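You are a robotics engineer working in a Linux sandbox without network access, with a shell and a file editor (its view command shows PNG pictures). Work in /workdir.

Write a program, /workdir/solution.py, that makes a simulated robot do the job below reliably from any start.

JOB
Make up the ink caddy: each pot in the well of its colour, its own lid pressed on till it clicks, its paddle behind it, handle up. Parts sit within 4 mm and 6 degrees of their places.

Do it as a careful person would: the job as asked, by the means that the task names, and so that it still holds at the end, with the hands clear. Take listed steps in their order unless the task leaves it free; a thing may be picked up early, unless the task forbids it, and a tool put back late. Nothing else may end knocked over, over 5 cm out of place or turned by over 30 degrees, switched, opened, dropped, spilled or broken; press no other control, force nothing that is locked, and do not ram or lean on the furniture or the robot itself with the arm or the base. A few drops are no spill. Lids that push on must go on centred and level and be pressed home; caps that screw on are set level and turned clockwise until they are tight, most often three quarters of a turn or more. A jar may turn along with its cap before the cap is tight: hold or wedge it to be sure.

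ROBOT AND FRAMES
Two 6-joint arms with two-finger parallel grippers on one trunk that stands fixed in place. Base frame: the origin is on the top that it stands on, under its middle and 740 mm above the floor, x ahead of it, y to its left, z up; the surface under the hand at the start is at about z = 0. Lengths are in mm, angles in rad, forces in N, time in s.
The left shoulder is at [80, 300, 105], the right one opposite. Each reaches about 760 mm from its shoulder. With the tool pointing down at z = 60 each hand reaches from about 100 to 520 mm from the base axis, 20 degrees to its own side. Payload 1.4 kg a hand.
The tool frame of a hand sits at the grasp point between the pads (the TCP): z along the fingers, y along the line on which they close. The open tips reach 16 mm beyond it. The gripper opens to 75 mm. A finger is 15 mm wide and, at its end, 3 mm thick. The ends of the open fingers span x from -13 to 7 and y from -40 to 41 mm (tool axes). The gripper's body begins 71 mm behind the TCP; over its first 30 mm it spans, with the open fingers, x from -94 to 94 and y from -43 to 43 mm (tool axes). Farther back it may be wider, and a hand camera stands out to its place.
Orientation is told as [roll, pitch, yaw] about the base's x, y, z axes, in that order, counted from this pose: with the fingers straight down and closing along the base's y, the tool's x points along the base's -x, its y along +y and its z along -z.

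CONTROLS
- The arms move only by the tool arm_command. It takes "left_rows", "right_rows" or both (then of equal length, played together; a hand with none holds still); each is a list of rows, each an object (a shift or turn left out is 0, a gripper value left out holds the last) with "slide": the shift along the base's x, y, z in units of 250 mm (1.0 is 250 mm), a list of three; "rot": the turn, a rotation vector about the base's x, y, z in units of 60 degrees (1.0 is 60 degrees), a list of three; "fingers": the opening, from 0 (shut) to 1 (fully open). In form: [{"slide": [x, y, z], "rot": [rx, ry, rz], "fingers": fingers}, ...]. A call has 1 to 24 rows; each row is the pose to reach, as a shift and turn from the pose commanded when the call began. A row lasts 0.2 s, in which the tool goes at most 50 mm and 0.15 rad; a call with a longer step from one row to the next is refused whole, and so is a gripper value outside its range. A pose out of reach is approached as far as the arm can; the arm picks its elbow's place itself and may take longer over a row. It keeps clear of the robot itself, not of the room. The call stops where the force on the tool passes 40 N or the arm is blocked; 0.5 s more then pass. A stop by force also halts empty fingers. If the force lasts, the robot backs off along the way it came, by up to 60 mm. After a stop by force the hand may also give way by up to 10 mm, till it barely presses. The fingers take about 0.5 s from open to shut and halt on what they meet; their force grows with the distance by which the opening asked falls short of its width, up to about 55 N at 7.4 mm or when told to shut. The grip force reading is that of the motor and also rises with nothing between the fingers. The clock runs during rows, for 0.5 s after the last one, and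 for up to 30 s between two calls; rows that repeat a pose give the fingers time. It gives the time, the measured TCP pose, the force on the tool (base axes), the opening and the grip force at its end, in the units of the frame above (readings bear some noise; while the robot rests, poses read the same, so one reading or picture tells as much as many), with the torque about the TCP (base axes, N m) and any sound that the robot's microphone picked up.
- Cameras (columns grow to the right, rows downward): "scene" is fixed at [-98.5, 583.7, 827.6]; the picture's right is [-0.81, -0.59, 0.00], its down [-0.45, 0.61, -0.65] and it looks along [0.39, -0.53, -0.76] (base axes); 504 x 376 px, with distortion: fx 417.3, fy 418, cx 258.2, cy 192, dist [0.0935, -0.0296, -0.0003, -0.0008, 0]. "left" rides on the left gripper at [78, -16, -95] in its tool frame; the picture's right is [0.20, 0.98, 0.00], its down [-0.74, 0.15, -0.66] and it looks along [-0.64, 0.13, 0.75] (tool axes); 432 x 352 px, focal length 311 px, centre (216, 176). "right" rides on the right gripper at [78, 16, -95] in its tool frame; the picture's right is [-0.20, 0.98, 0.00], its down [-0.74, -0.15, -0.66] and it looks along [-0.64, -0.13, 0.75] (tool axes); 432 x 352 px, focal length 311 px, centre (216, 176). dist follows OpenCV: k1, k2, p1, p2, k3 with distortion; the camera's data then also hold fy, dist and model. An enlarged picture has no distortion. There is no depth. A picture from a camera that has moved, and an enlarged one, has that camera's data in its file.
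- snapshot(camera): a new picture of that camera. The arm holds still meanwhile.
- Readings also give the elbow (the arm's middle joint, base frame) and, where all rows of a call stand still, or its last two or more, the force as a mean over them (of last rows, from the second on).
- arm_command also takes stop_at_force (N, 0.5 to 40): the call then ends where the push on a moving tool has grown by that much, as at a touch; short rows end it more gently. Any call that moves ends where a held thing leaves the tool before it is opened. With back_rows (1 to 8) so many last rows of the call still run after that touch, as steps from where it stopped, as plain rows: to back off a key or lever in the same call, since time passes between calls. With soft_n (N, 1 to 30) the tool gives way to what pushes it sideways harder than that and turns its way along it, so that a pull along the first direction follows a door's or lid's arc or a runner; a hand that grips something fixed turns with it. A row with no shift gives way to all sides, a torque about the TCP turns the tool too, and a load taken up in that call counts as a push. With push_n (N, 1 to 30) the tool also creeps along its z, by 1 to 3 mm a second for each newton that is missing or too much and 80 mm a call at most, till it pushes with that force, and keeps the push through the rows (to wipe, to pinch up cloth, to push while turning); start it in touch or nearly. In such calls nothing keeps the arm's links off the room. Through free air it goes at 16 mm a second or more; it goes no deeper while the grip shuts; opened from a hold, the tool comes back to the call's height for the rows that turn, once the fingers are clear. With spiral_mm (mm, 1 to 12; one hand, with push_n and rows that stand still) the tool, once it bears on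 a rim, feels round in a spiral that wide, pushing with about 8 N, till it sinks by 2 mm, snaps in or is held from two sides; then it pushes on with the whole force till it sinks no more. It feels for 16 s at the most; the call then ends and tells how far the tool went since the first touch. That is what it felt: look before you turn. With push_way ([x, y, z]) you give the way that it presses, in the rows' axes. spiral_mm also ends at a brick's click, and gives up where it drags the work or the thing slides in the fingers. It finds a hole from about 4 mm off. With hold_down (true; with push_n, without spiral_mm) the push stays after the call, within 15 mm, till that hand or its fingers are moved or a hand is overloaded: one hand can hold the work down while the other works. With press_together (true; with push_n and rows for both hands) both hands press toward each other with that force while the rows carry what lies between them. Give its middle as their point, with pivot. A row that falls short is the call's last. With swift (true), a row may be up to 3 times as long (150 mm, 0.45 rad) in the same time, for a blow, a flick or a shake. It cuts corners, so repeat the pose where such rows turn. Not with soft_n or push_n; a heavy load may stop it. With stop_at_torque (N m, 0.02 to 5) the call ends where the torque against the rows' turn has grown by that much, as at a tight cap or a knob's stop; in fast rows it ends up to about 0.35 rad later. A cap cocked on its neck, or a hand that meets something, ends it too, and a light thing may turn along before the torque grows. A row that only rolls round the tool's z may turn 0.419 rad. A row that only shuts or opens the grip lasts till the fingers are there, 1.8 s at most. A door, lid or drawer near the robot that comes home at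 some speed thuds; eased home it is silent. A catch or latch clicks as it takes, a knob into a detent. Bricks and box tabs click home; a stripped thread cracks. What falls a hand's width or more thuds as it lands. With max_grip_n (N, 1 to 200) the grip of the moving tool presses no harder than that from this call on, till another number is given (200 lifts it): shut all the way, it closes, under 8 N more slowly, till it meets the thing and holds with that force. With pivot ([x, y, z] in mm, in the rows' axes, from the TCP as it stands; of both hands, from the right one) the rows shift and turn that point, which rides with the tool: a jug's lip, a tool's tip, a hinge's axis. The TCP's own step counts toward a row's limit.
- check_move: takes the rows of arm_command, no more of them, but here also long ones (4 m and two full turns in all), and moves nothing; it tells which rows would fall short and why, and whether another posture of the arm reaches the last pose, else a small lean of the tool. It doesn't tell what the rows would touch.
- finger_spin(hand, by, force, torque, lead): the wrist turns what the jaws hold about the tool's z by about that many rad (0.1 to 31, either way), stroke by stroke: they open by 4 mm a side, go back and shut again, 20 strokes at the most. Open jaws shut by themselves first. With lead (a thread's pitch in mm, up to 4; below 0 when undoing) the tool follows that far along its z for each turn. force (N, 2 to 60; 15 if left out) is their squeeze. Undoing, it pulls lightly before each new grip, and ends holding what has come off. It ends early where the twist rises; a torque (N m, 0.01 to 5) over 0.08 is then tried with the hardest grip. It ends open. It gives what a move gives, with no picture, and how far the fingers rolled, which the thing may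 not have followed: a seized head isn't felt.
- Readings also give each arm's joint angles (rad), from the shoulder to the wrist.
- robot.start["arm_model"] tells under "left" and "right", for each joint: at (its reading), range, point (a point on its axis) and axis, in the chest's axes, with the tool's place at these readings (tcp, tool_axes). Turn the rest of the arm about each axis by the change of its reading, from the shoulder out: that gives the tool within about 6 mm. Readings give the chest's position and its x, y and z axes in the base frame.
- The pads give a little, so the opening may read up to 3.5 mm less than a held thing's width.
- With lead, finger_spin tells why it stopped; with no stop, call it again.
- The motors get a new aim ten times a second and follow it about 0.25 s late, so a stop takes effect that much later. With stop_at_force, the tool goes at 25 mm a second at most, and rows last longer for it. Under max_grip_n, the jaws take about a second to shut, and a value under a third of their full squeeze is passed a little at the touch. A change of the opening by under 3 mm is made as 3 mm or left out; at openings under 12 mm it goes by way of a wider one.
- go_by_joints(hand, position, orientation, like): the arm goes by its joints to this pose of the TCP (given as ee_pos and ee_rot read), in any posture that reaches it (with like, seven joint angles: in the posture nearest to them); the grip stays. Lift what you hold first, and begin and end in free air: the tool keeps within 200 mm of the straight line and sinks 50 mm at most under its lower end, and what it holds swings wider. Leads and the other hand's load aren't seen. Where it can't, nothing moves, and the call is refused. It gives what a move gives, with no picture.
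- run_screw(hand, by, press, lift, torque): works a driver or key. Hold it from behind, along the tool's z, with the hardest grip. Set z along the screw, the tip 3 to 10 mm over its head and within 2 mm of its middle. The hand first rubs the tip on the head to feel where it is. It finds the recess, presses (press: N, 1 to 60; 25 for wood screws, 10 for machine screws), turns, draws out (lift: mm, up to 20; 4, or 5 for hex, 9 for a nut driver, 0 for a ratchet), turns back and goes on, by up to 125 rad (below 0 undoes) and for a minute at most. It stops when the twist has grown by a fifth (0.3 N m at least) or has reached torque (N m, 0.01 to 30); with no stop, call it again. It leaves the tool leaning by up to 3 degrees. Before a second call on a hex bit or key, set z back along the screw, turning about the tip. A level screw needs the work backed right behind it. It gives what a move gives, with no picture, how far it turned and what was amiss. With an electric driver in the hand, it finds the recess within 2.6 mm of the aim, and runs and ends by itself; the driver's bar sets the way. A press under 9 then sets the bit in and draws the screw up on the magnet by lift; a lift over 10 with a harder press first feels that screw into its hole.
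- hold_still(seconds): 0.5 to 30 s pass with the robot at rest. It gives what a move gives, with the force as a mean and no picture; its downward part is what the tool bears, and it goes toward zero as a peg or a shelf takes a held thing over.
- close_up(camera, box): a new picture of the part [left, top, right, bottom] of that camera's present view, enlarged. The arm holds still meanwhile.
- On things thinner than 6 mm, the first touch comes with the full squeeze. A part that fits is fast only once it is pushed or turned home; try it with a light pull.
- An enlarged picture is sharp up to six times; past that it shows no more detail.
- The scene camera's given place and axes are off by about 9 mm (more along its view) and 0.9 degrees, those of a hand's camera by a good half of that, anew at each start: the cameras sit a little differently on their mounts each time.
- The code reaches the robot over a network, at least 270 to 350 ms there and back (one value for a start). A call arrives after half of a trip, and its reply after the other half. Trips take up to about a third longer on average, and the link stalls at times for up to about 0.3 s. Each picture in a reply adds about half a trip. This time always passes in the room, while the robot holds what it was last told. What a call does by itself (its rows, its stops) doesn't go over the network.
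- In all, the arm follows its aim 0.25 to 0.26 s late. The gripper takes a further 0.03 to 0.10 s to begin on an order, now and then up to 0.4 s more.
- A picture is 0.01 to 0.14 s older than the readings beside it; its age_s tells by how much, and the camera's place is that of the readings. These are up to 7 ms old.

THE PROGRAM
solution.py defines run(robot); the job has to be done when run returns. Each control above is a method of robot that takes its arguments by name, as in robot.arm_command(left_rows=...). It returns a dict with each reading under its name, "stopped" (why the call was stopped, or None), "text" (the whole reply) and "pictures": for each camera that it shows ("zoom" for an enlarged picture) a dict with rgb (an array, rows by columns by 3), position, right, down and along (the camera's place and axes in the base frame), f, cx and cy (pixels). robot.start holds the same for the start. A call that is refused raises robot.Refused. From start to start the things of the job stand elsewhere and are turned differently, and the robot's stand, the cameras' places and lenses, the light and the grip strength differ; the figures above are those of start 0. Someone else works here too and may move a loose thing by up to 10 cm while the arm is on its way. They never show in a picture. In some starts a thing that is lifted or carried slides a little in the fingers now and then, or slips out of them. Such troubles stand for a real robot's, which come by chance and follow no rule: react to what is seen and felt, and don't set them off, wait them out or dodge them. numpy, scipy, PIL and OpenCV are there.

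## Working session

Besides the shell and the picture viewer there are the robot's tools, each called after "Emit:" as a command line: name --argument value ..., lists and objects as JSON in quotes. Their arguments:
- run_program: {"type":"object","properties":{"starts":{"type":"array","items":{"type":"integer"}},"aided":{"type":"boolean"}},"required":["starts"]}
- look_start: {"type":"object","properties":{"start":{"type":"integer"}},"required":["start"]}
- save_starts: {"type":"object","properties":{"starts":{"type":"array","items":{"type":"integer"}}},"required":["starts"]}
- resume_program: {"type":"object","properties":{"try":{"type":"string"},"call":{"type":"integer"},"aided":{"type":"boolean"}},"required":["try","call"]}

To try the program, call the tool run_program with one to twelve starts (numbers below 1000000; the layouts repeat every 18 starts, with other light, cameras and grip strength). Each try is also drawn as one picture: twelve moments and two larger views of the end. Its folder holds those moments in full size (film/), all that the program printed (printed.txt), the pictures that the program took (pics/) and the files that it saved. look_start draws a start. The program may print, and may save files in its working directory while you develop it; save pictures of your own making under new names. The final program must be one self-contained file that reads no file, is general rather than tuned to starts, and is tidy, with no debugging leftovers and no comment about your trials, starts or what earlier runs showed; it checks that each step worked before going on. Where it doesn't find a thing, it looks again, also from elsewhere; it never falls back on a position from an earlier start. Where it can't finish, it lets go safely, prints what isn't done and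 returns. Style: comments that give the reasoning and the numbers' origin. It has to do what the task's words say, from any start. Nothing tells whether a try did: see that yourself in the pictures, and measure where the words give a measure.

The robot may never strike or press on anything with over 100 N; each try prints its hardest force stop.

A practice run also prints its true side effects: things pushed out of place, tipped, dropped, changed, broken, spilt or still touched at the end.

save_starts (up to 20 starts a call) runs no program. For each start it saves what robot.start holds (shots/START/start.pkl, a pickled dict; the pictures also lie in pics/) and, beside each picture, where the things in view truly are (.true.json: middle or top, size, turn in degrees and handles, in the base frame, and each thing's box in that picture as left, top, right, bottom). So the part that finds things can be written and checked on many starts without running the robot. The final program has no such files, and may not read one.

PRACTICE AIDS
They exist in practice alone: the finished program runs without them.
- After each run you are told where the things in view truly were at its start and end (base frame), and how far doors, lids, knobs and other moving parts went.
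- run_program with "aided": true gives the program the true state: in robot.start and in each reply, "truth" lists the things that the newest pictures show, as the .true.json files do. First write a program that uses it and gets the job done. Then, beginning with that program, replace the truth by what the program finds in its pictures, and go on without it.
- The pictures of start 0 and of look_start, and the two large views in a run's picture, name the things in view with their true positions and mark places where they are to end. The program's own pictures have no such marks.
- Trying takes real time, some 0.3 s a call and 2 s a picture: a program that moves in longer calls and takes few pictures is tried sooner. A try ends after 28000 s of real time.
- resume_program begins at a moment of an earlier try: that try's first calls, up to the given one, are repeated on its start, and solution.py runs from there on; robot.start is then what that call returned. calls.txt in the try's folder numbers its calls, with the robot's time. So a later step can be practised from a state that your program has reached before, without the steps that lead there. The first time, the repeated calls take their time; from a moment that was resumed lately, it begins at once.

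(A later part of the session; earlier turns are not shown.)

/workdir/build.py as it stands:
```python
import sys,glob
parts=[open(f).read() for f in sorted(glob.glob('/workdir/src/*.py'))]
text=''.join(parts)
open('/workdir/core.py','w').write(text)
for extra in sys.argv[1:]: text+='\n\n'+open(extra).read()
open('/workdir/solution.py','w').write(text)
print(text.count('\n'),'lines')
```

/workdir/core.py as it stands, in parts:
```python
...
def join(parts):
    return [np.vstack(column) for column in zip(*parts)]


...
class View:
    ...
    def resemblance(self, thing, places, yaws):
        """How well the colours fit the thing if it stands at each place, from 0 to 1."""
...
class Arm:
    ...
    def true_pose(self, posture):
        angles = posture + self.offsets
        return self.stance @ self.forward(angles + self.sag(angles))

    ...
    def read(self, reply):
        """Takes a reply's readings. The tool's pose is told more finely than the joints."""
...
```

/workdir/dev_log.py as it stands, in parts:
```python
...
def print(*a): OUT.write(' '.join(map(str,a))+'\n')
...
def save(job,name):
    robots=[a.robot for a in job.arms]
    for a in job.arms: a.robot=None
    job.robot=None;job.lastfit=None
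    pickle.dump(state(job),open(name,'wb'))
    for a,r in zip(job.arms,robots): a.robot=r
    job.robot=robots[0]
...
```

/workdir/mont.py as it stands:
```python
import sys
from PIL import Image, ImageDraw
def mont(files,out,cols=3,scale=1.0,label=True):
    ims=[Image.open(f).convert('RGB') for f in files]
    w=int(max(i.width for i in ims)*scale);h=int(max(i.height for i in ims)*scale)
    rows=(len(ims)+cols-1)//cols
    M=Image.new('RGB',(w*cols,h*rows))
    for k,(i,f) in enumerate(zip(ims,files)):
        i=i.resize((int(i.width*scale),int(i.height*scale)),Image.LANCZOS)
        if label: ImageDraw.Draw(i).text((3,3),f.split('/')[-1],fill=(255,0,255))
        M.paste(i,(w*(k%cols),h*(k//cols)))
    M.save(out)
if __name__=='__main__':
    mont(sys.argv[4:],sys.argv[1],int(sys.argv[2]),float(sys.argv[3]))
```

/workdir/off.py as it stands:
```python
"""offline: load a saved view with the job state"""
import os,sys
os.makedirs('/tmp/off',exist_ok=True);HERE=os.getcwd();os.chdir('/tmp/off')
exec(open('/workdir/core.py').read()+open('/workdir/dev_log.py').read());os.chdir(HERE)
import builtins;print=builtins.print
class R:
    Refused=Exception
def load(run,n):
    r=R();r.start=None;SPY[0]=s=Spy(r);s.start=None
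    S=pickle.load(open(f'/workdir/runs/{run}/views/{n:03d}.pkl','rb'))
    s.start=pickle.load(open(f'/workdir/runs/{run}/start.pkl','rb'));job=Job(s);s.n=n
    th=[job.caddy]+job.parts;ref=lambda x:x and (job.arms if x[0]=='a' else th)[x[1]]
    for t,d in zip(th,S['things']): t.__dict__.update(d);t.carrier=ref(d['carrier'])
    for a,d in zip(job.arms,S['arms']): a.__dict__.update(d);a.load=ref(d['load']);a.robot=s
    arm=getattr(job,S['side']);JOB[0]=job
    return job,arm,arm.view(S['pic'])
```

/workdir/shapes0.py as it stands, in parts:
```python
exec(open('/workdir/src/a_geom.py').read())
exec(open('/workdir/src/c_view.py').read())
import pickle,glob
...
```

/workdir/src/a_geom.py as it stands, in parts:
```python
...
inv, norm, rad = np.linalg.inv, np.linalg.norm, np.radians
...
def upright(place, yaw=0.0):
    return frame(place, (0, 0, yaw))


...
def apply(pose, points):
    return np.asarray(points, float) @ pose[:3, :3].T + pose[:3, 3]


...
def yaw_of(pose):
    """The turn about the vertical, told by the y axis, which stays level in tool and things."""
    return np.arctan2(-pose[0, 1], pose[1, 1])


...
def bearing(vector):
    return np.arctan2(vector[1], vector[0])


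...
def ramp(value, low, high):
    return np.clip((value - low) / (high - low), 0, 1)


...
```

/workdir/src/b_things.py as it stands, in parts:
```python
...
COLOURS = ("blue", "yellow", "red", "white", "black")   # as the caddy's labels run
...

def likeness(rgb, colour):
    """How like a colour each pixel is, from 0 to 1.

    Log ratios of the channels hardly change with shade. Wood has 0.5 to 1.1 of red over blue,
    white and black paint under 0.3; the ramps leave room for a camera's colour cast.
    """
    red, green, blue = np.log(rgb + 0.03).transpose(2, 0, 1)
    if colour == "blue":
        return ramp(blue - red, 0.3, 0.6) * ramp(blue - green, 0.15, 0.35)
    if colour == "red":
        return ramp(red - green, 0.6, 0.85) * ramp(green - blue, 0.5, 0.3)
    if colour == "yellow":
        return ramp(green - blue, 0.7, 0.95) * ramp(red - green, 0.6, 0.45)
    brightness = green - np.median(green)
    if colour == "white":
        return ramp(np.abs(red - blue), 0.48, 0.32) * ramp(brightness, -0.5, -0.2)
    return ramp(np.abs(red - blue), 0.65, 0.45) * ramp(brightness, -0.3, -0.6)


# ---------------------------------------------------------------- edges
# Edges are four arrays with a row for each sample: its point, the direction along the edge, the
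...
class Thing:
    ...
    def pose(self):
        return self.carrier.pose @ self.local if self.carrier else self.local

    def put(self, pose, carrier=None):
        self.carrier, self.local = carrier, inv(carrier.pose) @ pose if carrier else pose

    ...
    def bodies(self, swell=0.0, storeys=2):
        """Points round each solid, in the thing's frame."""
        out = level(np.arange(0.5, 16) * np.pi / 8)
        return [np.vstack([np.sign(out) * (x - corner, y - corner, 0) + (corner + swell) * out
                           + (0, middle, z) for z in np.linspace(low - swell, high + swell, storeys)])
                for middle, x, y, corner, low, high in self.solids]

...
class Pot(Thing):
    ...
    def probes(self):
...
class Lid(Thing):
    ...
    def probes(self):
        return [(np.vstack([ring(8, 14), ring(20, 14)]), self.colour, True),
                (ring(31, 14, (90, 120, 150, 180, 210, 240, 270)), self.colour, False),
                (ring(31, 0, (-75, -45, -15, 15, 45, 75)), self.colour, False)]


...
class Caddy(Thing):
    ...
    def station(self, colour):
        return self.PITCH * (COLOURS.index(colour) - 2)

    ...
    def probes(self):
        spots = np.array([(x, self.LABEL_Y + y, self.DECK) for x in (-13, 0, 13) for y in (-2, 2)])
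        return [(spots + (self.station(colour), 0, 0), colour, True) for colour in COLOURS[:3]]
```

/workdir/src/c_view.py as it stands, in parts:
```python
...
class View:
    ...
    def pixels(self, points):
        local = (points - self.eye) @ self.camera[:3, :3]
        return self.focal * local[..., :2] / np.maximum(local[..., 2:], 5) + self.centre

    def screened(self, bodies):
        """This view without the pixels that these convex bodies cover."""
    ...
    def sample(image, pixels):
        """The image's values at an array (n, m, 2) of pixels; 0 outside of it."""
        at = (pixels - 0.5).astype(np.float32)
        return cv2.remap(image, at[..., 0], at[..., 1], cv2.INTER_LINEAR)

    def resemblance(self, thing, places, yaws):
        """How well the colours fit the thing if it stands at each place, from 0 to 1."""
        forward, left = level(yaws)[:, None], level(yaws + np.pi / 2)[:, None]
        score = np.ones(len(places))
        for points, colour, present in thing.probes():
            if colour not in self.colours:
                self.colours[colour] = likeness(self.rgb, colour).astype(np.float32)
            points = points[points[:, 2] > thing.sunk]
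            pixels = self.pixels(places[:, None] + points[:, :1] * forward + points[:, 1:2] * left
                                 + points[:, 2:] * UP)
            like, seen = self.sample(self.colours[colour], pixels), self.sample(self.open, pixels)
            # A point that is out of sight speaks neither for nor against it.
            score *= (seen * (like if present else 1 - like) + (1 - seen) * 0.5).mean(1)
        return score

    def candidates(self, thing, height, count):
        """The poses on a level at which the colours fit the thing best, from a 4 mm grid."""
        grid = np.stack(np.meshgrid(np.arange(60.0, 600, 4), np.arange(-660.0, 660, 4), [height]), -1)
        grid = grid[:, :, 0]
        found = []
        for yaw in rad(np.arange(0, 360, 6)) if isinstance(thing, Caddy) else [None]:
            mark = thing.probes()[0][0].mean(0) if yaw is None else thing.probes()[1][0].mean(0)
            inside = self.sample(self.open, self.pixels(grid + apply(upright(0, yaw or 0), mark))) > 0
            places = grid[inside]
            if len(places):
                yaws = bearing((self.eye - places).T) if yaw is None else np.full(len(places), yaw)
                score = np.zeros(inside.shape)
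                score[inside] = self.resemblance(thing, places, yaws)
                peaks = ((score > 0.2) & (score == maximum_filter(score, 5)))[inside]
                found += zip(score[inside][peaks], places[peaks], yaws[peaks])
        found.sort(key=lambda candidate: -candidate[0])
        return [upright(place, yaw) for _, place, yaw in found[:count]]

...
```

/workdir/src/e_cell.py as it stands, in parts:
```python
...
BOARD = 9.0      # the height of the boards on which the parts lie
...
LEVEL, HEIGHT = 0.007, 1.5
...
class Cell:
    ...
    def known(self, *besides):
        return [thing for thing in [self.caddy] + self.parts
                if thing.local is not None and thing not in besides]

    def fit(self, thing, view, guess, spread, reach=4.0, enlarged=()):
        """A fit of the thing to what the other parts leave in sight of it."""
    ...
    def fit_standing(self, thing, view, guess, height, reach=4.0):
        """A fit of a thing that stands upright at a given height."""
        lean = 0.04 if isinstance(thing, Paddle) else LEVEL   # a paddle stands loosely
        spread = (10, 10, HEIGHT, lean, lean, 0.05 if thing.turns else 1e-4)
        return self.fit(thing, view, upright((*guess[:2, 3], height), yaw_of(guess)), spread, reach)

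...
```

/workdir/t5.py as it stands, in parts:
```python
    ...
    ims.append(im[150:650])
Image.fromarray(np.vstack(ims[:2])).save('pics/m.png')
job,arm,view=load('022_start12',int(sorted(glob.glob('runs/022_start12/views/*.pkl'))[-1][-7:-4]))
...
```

```bash
cd /workdir && python3 - <<'E'
p='src/b_things.py';s=open(p).read()
old=s[s.index("def likeness("):s.index("# ---------------------------------------------------------------- edges")]
new='''def likeness(rgb, colour, usual):
    """How like a colour each pixel is, from 0 to 1; `usual` is the picture's middling brightness.

    Log ratios of the channels hardly change with shade. Wood has 0.5 to 1.1 of red over blue,
    white and black paint under 0.3; the ramps leave room for a camera's colour cast.
    """
    red, green, blue = np.log(rgb + 0.03).transpose(2, 0, 1)
    if colour == "blue":
        return ramp(blue - red, 0.3, 0.6) * ramp(blue - green, 0.15, 0.35)
    if colour == "red":
        return ramp(red - green, 0.6, 0.85) * ramp(green - blue, 0.5, 0.3)
    if colour == "yellow":
        return ramp(green - blue, 0.7, 0.95) * ramp(red - green, 0.6, 0.45)
    brightness = green - np.log(usual + 0.03)
    if colour == "white":
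        return ramp(np.abs(red - blue), 0.48, 0.32) * ramp(brightness, -0.5, -0.2)
    return ramp(np.abs(red - blue), 0.65, 0.45) * ramp(brightness, -0.3, -0.6)


'''
s=s.replace(old,new);open(p,'w').write(s)
p='src/c_view.py';s=open(p).read()
s=s.replace("likeness(self.rgb, colour)","likeness(self.rgb, colour, np.median(self.rgb[..., 1]))");open(p,'w').write(s)
E
python3 build.py
cat > data.py <<'E'
from off import *
import glob
def name_of(t): return 'ink caddy' if isinstance(t,Caddy) else f"{t.colour} "+{Pot:'ink pot',Lid:'pot lid',Paddle:'ink paddle'}[type(t)]
def sweep_views(pattern='024_*'):
    for run in sorted(glob.glob('/workdir/runs/'+pattern)):
        run=os.path.basename(run);log=open(f'/workdir/runs/{run}/log.txt').read().split('\n')
        starts=[int(l.split('#')[-1]) for l in log if l.startswith('calib')];ends=[int(l.split()[1]) for l in log if l.startswith('swept')]
        for a,b in zip(starts,ends):
            for f in sorted(glob.glob(f'/workdir/runs/{run}/views/*.pkl')):
                if a<int(f[-7:-4])<=b: yield run,int(f[-7:-4])
TR={}
def truth_of(run):
    if run not in TR:
        TR[run]={}
        for f in sorted(glob.glob(f'/workdir/runs/{run}/views/*.pkl')):
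            for t in pickle.load(open(f,'rb'))['truth'] or []: TR[run][t['name']]=t
    return TR[run]
def true_poses(run,job):
    T=truth_of(run);P=lambda t:upright((*t['centre'][:2],t['foot_top_z'][0]),rad(t['yaw']))
    G=job.caddy.pose@inv(P(T['ink caddy']))
    return {t:G@P(T[name_of(t)])@upright(0,np.pi/2) for t in job.parts if name_of(t) in T}
E
cat > t8.py <<'E'
from data import *
rows=[]
for run,n in sweep_views():
    job,arm,view=load(run,n);P=true_poses(run,job)
    for t,p in P.items(): t.put(p);t.sunk=31 if isinstance(t,Paddle) else -1
    med=np.median(view.rgb[...,1]);med2=np.median(view.rgb[...,1][view.open>0]);med3=np.median(view.rgb[:130,:,1])
    for t,p in P.items():
        if view.sample(view.open,view.pixels(apply(p,[[[0,0,t.height*.8]]])))[0,0]<1: continue
        f=job.fit_standing(t,view,p,9.)
        if f.visible<.6 or f.share<.5: continue
        v=view.screened([apply(o.pose,b) for o in job.known(t,job.caddy) if norm(o.pose[:3,3]-view.eye)<norm(p[:3,3]-view.eye) for b in o.bodies(1.5)])
        Q=upright(f.pose[:3,3],bearing(view.eye-f.pose[:3,3]))
        for g,(pts,col,pres) in enumerate(t.probes()):
            px=v.pixels(apply(Q,pts[pts[:,2]>t.sunk]))[None];ok=v.sample(v.open,px)[0]>.99
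            for c in v.sample(v.rgb,px)[0][ok]: rows.append((run,n,type(t).__name__,g,col,pres,*c,med,med2,med3,*(f.pose[:3,3]-p[:3,3])))
pickle.dump(rows,open('cols.pkl','wb'));print(len(rows))
E
OMP_NUM_THREADS=1 python3 t8.py; cat > t9.py <<'E'
import pickle,numpy as np
np.set_printoptions(precision=2,suppress=True,linewidth=200)
R=pickle.load(open('cols.pkl','rb'))
def show(name,sel):
    a=np.array([r[6:12] for r in R if sel(r)]);l=np.log(a+.03);q=[2,10,50,90,98]
    print(f'{name:16s}{len(a):5d} r-g',np.percentile(l[:,0]-l[:,1],q),'g-b',np.percentile(l[:,1]-l[:,2],q),'g/med',np.percentile(l[:,1]-l[:,4],q))
for c in ("blue","yellow","red","white","black"):
    for k in ('Pot','Lid','Paddle'): show(c+' '+k,lambda r:r[2]==k and r[4]==c and r[5])
for k in ('Pot','Lid','Paddle'): show('around '+k,lambda r:r[2]==k and not r[5])
E
python3 t9.py
```

```text
1219 lines
22100
blue Pot          968 r-g [-0.75 -0.7  -0.38 -0.06  0.  ] g-b [-0.77 -0.73 -0.58 -0.23 -0.12] g/med [-1.16 -0.89 -0.56 -0.26 -0.02]
blue Lid          787 r-g [-0.71 -0.68 -0.63 -0.55 -0.46] g-b [-0.74 -0.73 -0.7  -0.65 -0.57] g/med [-0.91 -0.78 -0.39 -0.22 -0.15]
blue Paddle      1022 r-g [-0.55 -0.5  -0.41 -0.29 -0.18] g-b [-0.71 -0.69 -0.65 -0.58 -0.47] g/med [-0.84 -0.73 -0.54 -0.32 -0.14]
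yellow Pot        554 r-g [0.15 0.17 0.2  0.25 0.27] g-b [0.66 0.85 1.26 1.62 1.7 ] g/med [-0.48 -0.26  0.08  0.37  0.46]
yellow Lid        859 r-g [0.12 0.16 0.2  0.24 0.25] g-b [0.84 1.37 1.47 1.56 1.63] g/med [-0.18 -0.12  0.24  0.46  0.51]
yellow Paddle    1061 r-g [0.15 0.19 0.22 0.28 0.29] g-b [0.84 1.17 1.5  1.61 1.71] g/med [-0.14  0.01  0.24  0.44  0.57]
red Pot           767 r-g [0.43 0.6  0.99 1.21 1.28] g-b [-0.08 -0.05  0.03  0.12  0.18] g/med [-1.33 -1.11 -0.82 -0.4  -0.15]
red Lid           488 r-g [0.96 1.01 1.16 1.23 1.26] g-b [-0.06 -0.04  0.    0.05  0.09] g/med [-1.28 -1.23 -0.98 -0.68 -0.59]
red Paddle       1132 r-g [0.77 0.91 1.05 1.13 1.18] g-b [-0.03  0.01  0.09  0.17  0.23] g/med [-1.28 -1.12 -0.86 -0.64 -0.33]
white Pot        3455 r-g [-0.04 -0.02  0.02  0.07  0.1 ] g-b [0.03 0.05 0.1  0.17 0.22] g/med [-0.42 -0.11  0.3   0.58  0.67]
white Lid         812 r-g [-0.09 -0.07 -0.01  0.03  0.04] g-b [0.02 0.05 0.08 0.12 0.15] g/med [0.02 0.07 0.49 0.67 0.75]
white Paddle      704 r-g [-0.04 -0.03  0.    0.06  0.07] g-b [0.05 0.07 0.09 0.16 0.19] g/med [-0.16 -0.01  0.32  0.59  0.69]
black Pot         673 r-g [-0.15 -0.1  -0.01  0.07  0.11] g-b [-0.06 -0.03  0.07  0.21  0.28] g/med [-1.57 -1.38 -1.02 -0.3  -0.01]
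black Lid         555 r-g [-0.14 -0.11 -0.07  0.    0.03] g-b [-0.02 -0.01  0.03  0.1   0.14] g/med [-1.41 -1.33 -1.05 -0.76 -0.68]
black Paddle     1094 r-g [-0.07 -0.    0.09  0.15  0.17] g-b [0.   0.07 0.18 0.29 0.35] g/med [-1.33 -1.17 -0.94 -0.73 -0.25]
around Pot       1434 r-g [0.06 0.09 0.14 0.18 0.21] g-b [0.25 0.3  0.35 0.41 0.43] g/med [-0.72 -0.54 -0.13  0.14  0.31]
around Lid       2672 r-g [0.07 0.1  0.14 0.19 0.22] g-b [0.28 0.31 0.36 0.41 0.46] g/med [-0.72 -0.56 -0.12  0.24  0.35]
around Paddle    3063 r-g [-0.02  0.06  0.13  0.18  0.2 ] g-b [0.08 0.32 0.36 0.4  0.43] g/med [-0.82 -0.55 -0.04  0.16  0.56]
```

```bash
cd /workdir && python3 - <<'E'
p='src/b_things.py';s=open(p).read()
old=s[s.index("def likeness("):s.index("# ---------------------------------------------------------------- edges")]
new='''def likeness(rgb, colour, usual):
    """How like a colour each pixel is, from 0 to 1; `usual` is the picture's middling brightness.

    Log ratios of the channels hardly change with shade. Wood has 0.35 to 0.7 of red over blue,
    white and black paint under 0.3; the ramps leave room for a camera's colour cast.
    """
    red, green, blue = np.log(rgb + 0.03).transpose(2, 0, 1)
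    brightness = green - np.log(usual + 0.03)
    if colour == "blue":
        return ramp(blue - red, 0.15, 0.45) * ramp(blue - green, 0.1, 0.3)
    if colour == "red":
        return ramp(red - green, 0.4, 0.7) * ramp(green - blue, 0.5, 0.3)
    if colour == "yellow":
        return ramp(green - blue, 0.65, 0.9) * ramp(red - green, 0.55, 0.4)
    if colour == "black":
        return ramp(np.abs(red - blue), 0.65, 0.45) * ramp(brightness, -0.45, -0.7)
    grey = ramp(np.abs(red - blue), 0.39, 0.27)
    return grey * ramp(brightness, -0.5, -0.2) if colour == "white" else grey


'''
s=s.replace(old,new)
s=s.replace('''        return [(spots + (self.station(colour), 0, 0), colour, True) for colour in COLOURS[:3]]''','''        return [(spots + (self.station(colour), 0, 0), shade, True)
                for colour, shade in zip(COLOURS, COLOURS[:3] + ("grey", "grey"))]''')
open(p,'w').write(s)
p='src/c_view.py';s=open(p).read()
s=s.replace('''                self.colours[colour] = likeness(self.rgb, colour, np.median(self.rgb[..., 1])).astype(np.float32)
''','''                usual = np.median(self.rgb[self.open >= self.open.max(), 1])
                self.colours[colour] = likeness(self.rgb, colour, usual).astype(np.float32)
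''')
s=s.replace("mark = thing.probes()[0][0].mean(0) if yaw is None else thing.probes()[1][0].mean(0)","mark = thing.probes()[0 if yaw is None else 2][0].mean(0)")
open(p,'w').write(s)
E
python3 build.py
cat > t10.py <<'E'
from data import *
def go(a):
    run,n=a;job,arm,view=load(run,n);P=true_poses(run,job);rows=[]
    for t in job.parts:
        if isinstance(t,Paddle): t.sunk=31
        for g in view.candidates(t,BOARD,4):
            if isinstance(t,Paddle): f=job.fit_standing(t,view,upright(g[:3,3],0.),BOARD);z=9
            else:
                f=job.fit(t,view,g,(15,15,8,LEVEL,LEVEL,1e-4));z=f.pose[2,3];f=job.fit_standing(t,view,f.pose,BOARD)
            if f.count<10: continue
            err=f.pose[:3,3]-P[t][:3,3] if t in P else np.full(3,99.)
            rows.append(dict(run=run,n=n,kind=type(t).__name__,colour=t.colour,err=err,count=f.count,share=f.share,res=f.resemblance,vis=f.visible,z=z,dist=norm(f.pose[:3,3]-view.eye),pose=f.pose,side=arm.side))
    return rows
from multiprocessing import Pool
rows=sum(Pool(2).map(go,list(sweep_views())),[]);pickle.dump(rows,open('det.pkl','wb'));print(len(rows))
E
time OMP_NUM_THREADS=1 python3 t10.py
cat > t11.py <<'E'
import pickle,numpy as np,matplotlib;matplotlib.use('Agg');import matplotlib.pyplot as plt
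R=pickle.load(open('det.pkl','rb'));fig,ax=plt.subplots(3,3,figsize=(15,12))
for i,k in enumerate(('Pot','Lid','Paddle')):
    S=[r for r in R if r['kind']==k];tp=np.array([np.hypot(*r['err'][:2])<22 for r in S]);A=lambda n:np.array([r[n] for r in S])
    c=np.where(tp,'g','r')
    ax[i,0].scatter(A('share'),A('res'),c=c,s=8);ax[i,0].set_title(k+' share/res')
    m=(A('share')>.55)&(A('res')>.25)
    ax[i,1].scatter(A('vis')[m],A('count')[m],c=c[m],s=8);ax[i,1].set_title('vis/count')
    ax[i,2].scatter(A('dist')[m],A('z')[m] if i<2 else A('err')[m,0].clip(-30,30),c=c[m],s=8);ax[i,2].set_title('dist/z')
plt.tight_layout();plt.savefig('pics/m.png',dpi=80)
E
python3 t11.py
```

```text
1222 lines
8820
real	1m54.617s
user	3m41.272s
sys	0m1.695s
Traceback (most recent call last):
  File "/workdir/t11.py", line 1, in <module>
    import pickle,numpy as np,matplotlib;matplotlib.use('Agg');import matplotlib.pyplot as plt
    ^^^^^^^^^^^^^^^^^^^^^^^^^^^^^^^^^^^^
ModuleNotFoundError: No module named 'matplotlib'
```

View /workdir/pics/m.png

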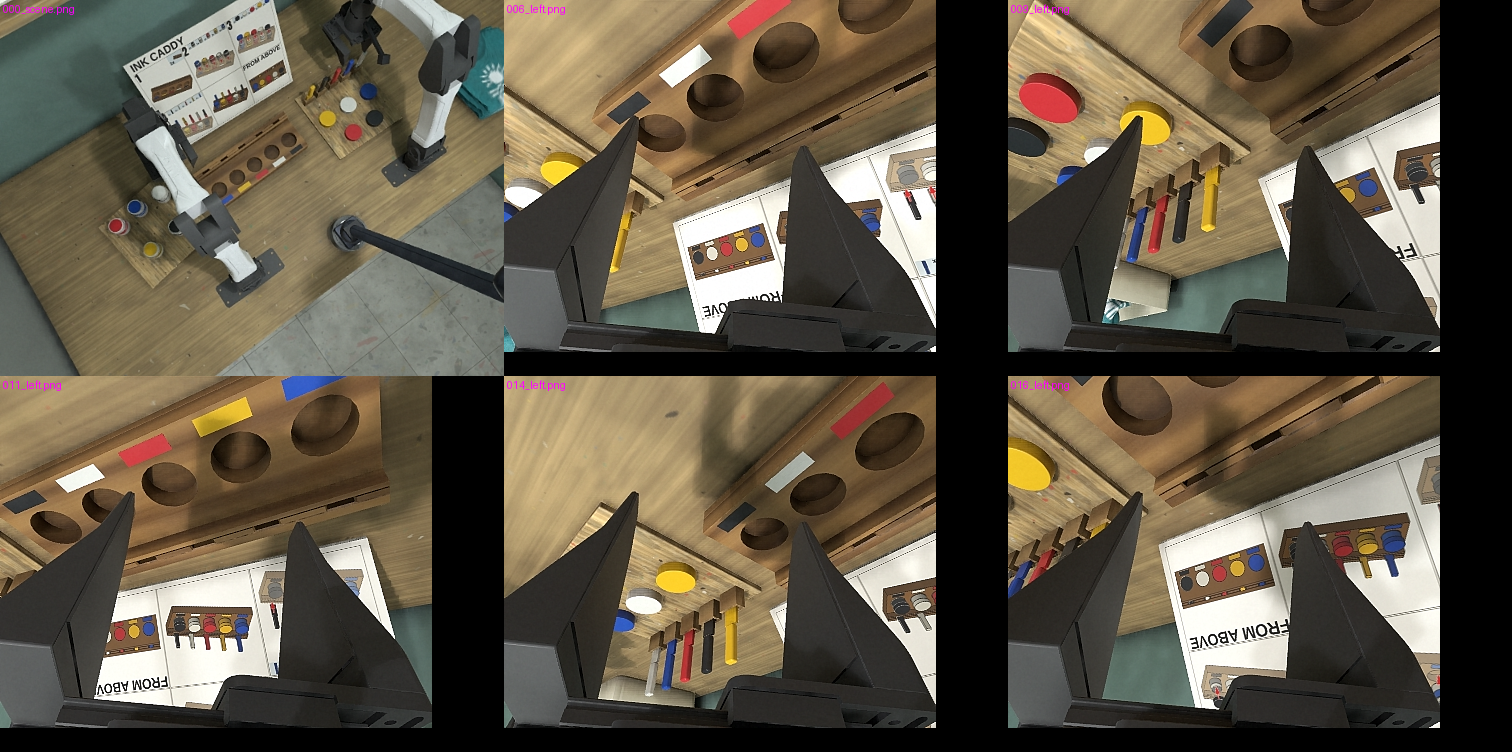

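```bash
cd /workdir && cat > t11.py <<'E'
import pickle,numpy as np
np.set_printoptions(precision=2,suppress=True,linewidth=200)
R=pickle.load(open('det.pkl','rb'))
for k in ('Pot','Lid','Paddle'):
    S=[r for r in R if r['kind']==k];tp=np.array([np.hypot(*r['err'][:2])<22 for r in S]);A=lambda n:np.array([r[n] for r in S])
    ids=np.array([r['run']+r['colour'] for r in S]);print(k)
    for vis in (.65,.85):
      for sh in (.55,.7,.8):
        print('  vis',vis,'share',sh,*[f"res{re}: {len(set(ids[m&tp])):2d} tp{(m&tp).sum():3d} fp{(m&~tp).sum():3d} |" for re in (.3,.5,.65,.8) for m in [(A('vis')>vis)&(A('share')>sh)&(A('res')>re)&(A('count')>=20)]])
    m=(A('vis')>.65)&(A('share')>.7)&(A('res')>.5)&tp
    print('  z',np.percentile(A('z')[m],[0,2,10,50,90,98,100]),'dist',np.percentile(A('dist')[m],[0,10,50,90,100]),'err',np.percentile(A('err')[m][:,:2],[0,10,50,90,100],axis=0).T)
E
python3 t11.py
```

```text
Pot
  vis 0.65 share 0.55 res0.3: 59 tp324 fp  0 | res0.5: 56 tp271 fp  0 | res0.65: 52 tp214 fp  0 | res0.8: 38 tp130 fp  0 |
  vis 0.65 share 0.7 res0.3: 55 tp207 fp  0 | res0.5: 53 tp162 fp  0 | res0.65: 46 tp120 fp  0 | res0.8: 31 tp 62 fp  0 |
  vis 0.65 share 0.8 res0.3: 32 tp 78 fp  0 | res0.5: 26 tp 56 fp  0 | res0.65: 23 tp 43 fp  0 | res0.8: 14 tp 23 fp  0 |
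  vis 0.85 share 0.55 res0.3: 58 tp247 fp  0 | res0.5: 56 tp224 fp  0 | res0.65: 52 tp186 fp  0 | res0.8: 38 tp126 fp  0 |
  vis 0.85 share 0.7 res0.3: 53 tp154 fp  0 | res0.5: 52 tp134 fp  0 | res0.65: 44 tp106 fp  0 | res0.8: 31 tp 61 fp  0 |
  vis 0.85 share 0.8 res0.3: 29 tp 58 fp  0 | res0.5: 25 tp 47 fp  0 | res0.65: 22 tp 38 fp  0 | res0.8: 13 tp 22 fp  0 |
  z [ 0.24  2.18  3.65  6.42  8.83 10.59 12.27] dist [238.   259.58 280.86 372.14 600.16] err [[-10.59  -7.71  -3.26   0.09   1.89]
 [ -4.07  -0.3    1.02   2.4    4.18]]
Lid
  vis 0.65 share 0.55 res0.3: 55 tp521 fp169 | res0.5: 55 tp521 fp 60 | res0.65: 55 tp510 fp 13 | res0.8: 53 tp458 fp  0 |
  vis 0.65 share 0.7 res0.3: 54 tp502 fp 48 | res0.5: 54 tp502 fp 13 | res0.65: 54 tp491 fp  1 | res0.8: 52 tp445 fp  0 |
  vis 0.65 share 0.8 res0.3: 53 tp432 fp  8 | res0.5: 53 tp432 fp  3 | res0.65: 53 tp421 fp  0 | res0.8: 52 tp388 fp  0 |
  vis 0.85 share 0.55 res0.3: 53 tp468 fp142 | res0.5: 53 tp468 fp 55 | res0.65: 53 tp464 fp 13 | res0.8: 53 tp453 fp  0 |
  vis 0.85 share 0.7 res0.3: 52 tp455 fp 38 | res0.5: 52 tp455 fp 13 | res0.65: 52 tp451 fp  1 | res0.8: 52 tp440 fp  0 |
  vis 0.85 share 0.8 res0.3: 52 tp397 fp  7 | res0.5: 52 tp397 fp  3 | res0.65: 52 tp393 fp  0 | res0.8: 52 tp383 fp  0 |
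  z [ 3.92  5.05  6.34  8.18  9.64 10.47 13.25] dist [235.19 255.52 274.49 318.54 366.25] err [[-8.76 -5.16 -0.54  1.99  3.66]
 [-3.81 -2.37 -0.82  1.21  2.87]]
Paddle
  vis 0.65 share 0.55 res0.3: 56 tp730 fp  8 | res0.5: 55 tp696 fp  1 | res0.65: 55 tp653 fp  1 | res0.8: 55 tp593 fp  0 |
  vis 0.65 share 0.7 res0.3: 55 tp570 fp  1 | res0.5: 55 tp552 fp  0 | res0.65: 55 tp520 fp  0 | res0.8: 54 tp480 fp  0 |
  vis 0.65 share 0.8 res0.3: 52 tp385 fp  0 | res0.5: 52 tp373 fp  0 | res0.65: 52 tp347 fp  0 | res0.8: 51 tp322 fp  0 |
  vis 0.85 share 0.55 res0.3: 55 tp667 fp  7 | res0.5: 55 tp661 fp  1 | res0.65: 55 tp645 fp  1 | res0.8: 55 tp593 fp  0 |
  vis 0.85 share 0.7 res0.3: 55 tp526 fp  1 | res0.5: 55 tp524 fp  0 | res0.65: 55 tp513 fp  0 | res0.8: 54 tp480 fp  0 |
  vis 0.85 share 0.8 res0.3: 52 tp353 fp  0 | res0.5: 52 tp351 fp  0 | res0.65: 52 tp342 fp  0 | res0.8: 51 tp322 fp  0 |
  z [9. 9. 9. 9. 9. 9. 9.] dist [243.56 256.09 294.05 371.21 396.1 ] err [[-18.54  -9.1   -2.68   2.04   7.97]
 [ -3.83  -2.2   -0.49   1.3    3.31]]
```

```bash
cd /workdir && cat > t11.py <<'E'
import pickle,numpy as np
np.set_printoptions(precision=2,suppress=True,linewidth=200)
R=pickle.load(open('det.pkl','rb'))
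for k in ('Pot','Lid','Paddle'):
    S=[r for r in R if r['kind']==k and r['vis']>.65 and r['count']>=20 and r['share']>.55];tp=np.array([np.hypot(*r['err'][:2])<22 for r in S]);A=lambda n:np.array([r[n] for r in S])
    ids=np.array([r['run']+r['colour'] for r in S]);sc=A('share')*A('res')
    print(k,'worst fp',[(round(sc[i],2),S[i]['colour']) for i in np.argsort(-sc*~tp)[:5] if not tp[i]])
    best=sorted((round(float(sc[tp&(ids==i)].max()),2),str(i[9:]),int((tp&(ids==i)).sum())) for i in set(ids[tp]));print('   weakest',best[:9])
    print('   absent',[r[9:]+c for r in set(A('run')) for c in ("blue","yellow","red","white","black") if r+c not in set(ids[tp]) and (k=='Pot' or '14' not in r)])
E
python3 t11.py; python3 mont.py pics/m.png 4 0.8 $(ls runs/024_start20/pics/*_right.png | tail -15 | head -8)
```

```text
Pot worst fp [(np.float64(0.03), 'white'), (np.float64(0.0), 'white')]
   weakest [(0.15, '8black', 2), (0.28, '1black', 3), (0.3, '28black', 1), (0.34, '14black', 5), (0.41, '7black', 4), (0.45, '13blue', 6), (0.45, '16black', 3), (0.47, '7yellow', 4), (0.48, '20black', 3)]
   absent []
Lid worst fp [(np.float64(0.57), 'red'), (np.float64(0.54), 'blue'), (np.float64(0.51), 'black'), (np.float64(0.47), 'red'), (np.float64(0.46), 'red')]
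   weakest [(0.59, '7black', 1), (0.6, '8red', 1), (0.69, '3black', 4), (0.7, '20red', 3), (0.72, '7blue', 11), (0.81, '7yellow', 9), (0.83, '16black', 4), (0.85, '11yellow', 9), (0.86, '20black', 3)]
   absent []
Paddle worst fp [(np.float64(0.41), 'white'), (np.float64(0.29), 'black'), (np.float64(0.28), 'white'), (np.float64(0.24), 'black'), (np.float64(0.24), 'white')]
   weakest [(0.23, '14yellow', 2), (0.73, '7black', 7), (0.75, '7blue', 13), (0.75, '8black', 7), (0.79, '7white', 8), (0.83, '16black', 9), (0.83, '5black', 7), (0.84, '3black', 5), (0.84, '5white', 13)]
   absent []
```

View /workdir/pics/m.png

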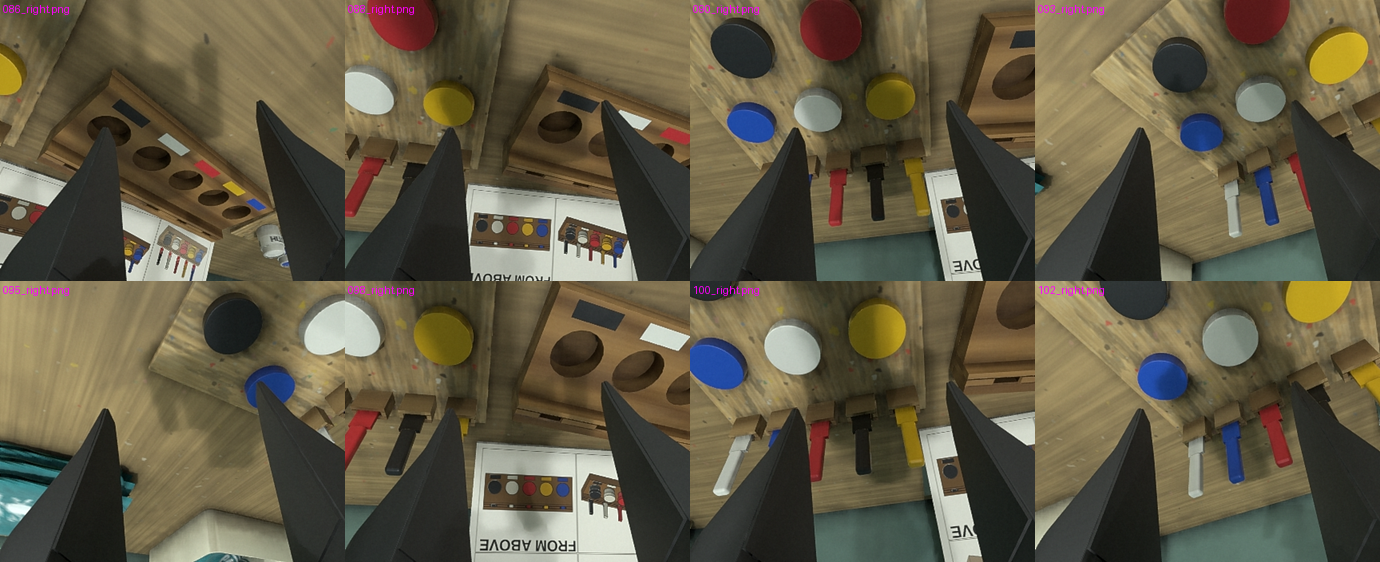

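```bash
cd /workdir && cat > t12.py <<'E'
from data import *
R=[r for r in pickle.load(open('det.pkl','rb')) if r['kind']=='Pot' and r['colour']=='black' and np.hypot(*r['err'][:2])<22 and r['vis']>.65 and r['run'][9:] in('8','1','28','14')]
ims=[]
for r in R[:16]:
    job,arm,view=load(r['run'],r['n']);t=job.pots[4];u=view.pixels(apply(r['pose'],[0,0,26]))
    M=np.array([[2.5,0,120-2.5*u[0]],[0,2.5,120-2.5*u[1]]]);im=cv2.warpAffine((255*view.rgb).astype('uint8'),M,(240,240),flags=cv2.INTER_CUBIC)
    Q=upright(r['pose'][:3,3],bearing(view.eye-r['pose'][:3,3]));g=[]
    for pts,c,p in t.probes():
        t.probes=lambda:[(pts,c,p)];g.append(view.resemblance(t,Q[None,:3,3],np.array([yaw_of(Q)]))[0]);del t.probes
    cv2.putText(im,f"{r['share']:.2f} "+' '.join(f'{x:.1f}' for x in g),(3,15),0,.5,(255,255,0),1);ims.append(im)
ims+=[0*ims[0]]*(-len(ims)%6)
Image.fromarray(np.vstack([np.hstack(ims[i:i+6]) for i in range(0,len(ims),6)])).save('pics/m.png')
E
python3 t12.py
```

```text
(no output)
```

View /workdir/pics/m.png

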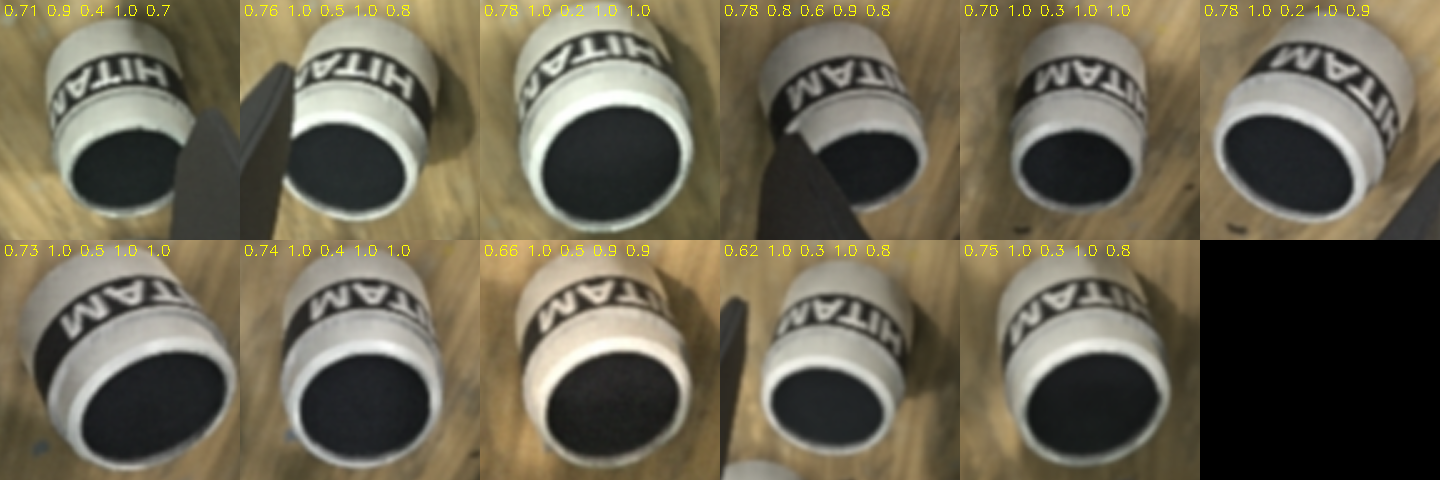

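```bash
cd /workdir && cat > t13.py <<'E'
from data import *
R=pickle.load(open('cols.pkl','rb'));rows=[]
np.set_printoptions(precision=2)
for run in sorted(glob.glob('runs/024_*')):
    run=run[5:];log=open(f'runs/{run}/log.txt').read().split('\n')
    for side,n in zip(('left','right'),[int(l.split('#')[-1]) for l in log if l.startswith('calib')]):
        job,arm,_=load(run,n+2);cols=[]
        for k in range(n-12,n+1):
            if not os.path.exists(f'runs/{run}/views/{k:03d}.pkl'): continue
            S=pickle.load(open(f'runs/{run}/views/{k:03d}.pkl','rb'));v=arm.view(S['pic'],arm.true_pose(S['arms'][side=='right']['posture']))
            px=v.pixels(apply(job.caddy.pose,[(x,y,34) for x in range(-96,97,64) for y in(-40,-15,10)]))[None]
            cols+=list(v.sample(v.rgb,px)[0][v.sample(v.open,px)[0]>.99])
        c=np.median(cols,0);l=np.median(np.log(np.array(cols)+.03)@[[1,0],[-1,1],[0,-1]],0)
        def m(sel): a=np.array([r[6:9] for r in R if r[0]==run and (r[2]=='Pot')==(side=='left') and sel(r)]);return np.median(np.log(a+.03)@[[1,0],[-1,1],[0,-1]],0)
        rows.append(np.r_[l,m(lambda r:r[4]=='white' and r[5]),m(lambda r:not r[5]),c])
rows=np.array(rows);print(rows[np.argsort(rows[:,2]+rows[:,3])][::2]);print(rows.mean(0),rows.std(0));print('after',(rows[:,2:4]-rows[:,:2]).std(0),(rows[:,4:6]-rows[:,:2]).std(0))
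E
python3 t13.py
```

```text
[[ 0.24  0.41 -0.01  0.02  0.12  0.34  0.47  0.36  0.23]
 [ 0.25  0.36  0.01  0.04  0.12  0.3   0.46  0.35  0.23]
 [ 0.25  0.43 -0.01  0.07  0.12  0.35  0.5   0.38  0.24]
 [ 0.25  0.4   0.01  0.07  0.13  0.33  0.51  0.39  0.25]
 [ 0.24  0.42 -0.    0.09  0.12  0.34  0.35  0.27  0.17]
 [ 0.26  0.43 -0.    0.09  0.14  0.35  0.42  0.32  0.19]
 [ 0.23  0.38  0.    0.08  0.13  0.34  0.35  0.27  0.18]
 [ 0.25  0.43  0.01  0.11  0.13  0.36  0.44  0.33  0.2 ]
 [ 0.29  0.42  0.05  0.08  0.18  0.34  0.43  0.32  0.19]
 [ 0.28  0.44  0.04  0.12  0.16  0.37  0.42  0.3   0.19]
 [ 0.27  0.47  0.02  0.15  0.14  0.4   0.48  0.35  0.22]
 [ 0.3   0.46  0.06  0.12  0.18  0.39  0.53  0.38  0.23]]
[0.26 0.43 0.01 0.09 0.14 0.36 0.44 0.33 0.2 ] [0.03 0.03 0.03 0.03 0.03 0.03 0.05 0.04 0.03]
after [0.01 0.02] [0.01 0.01]
```

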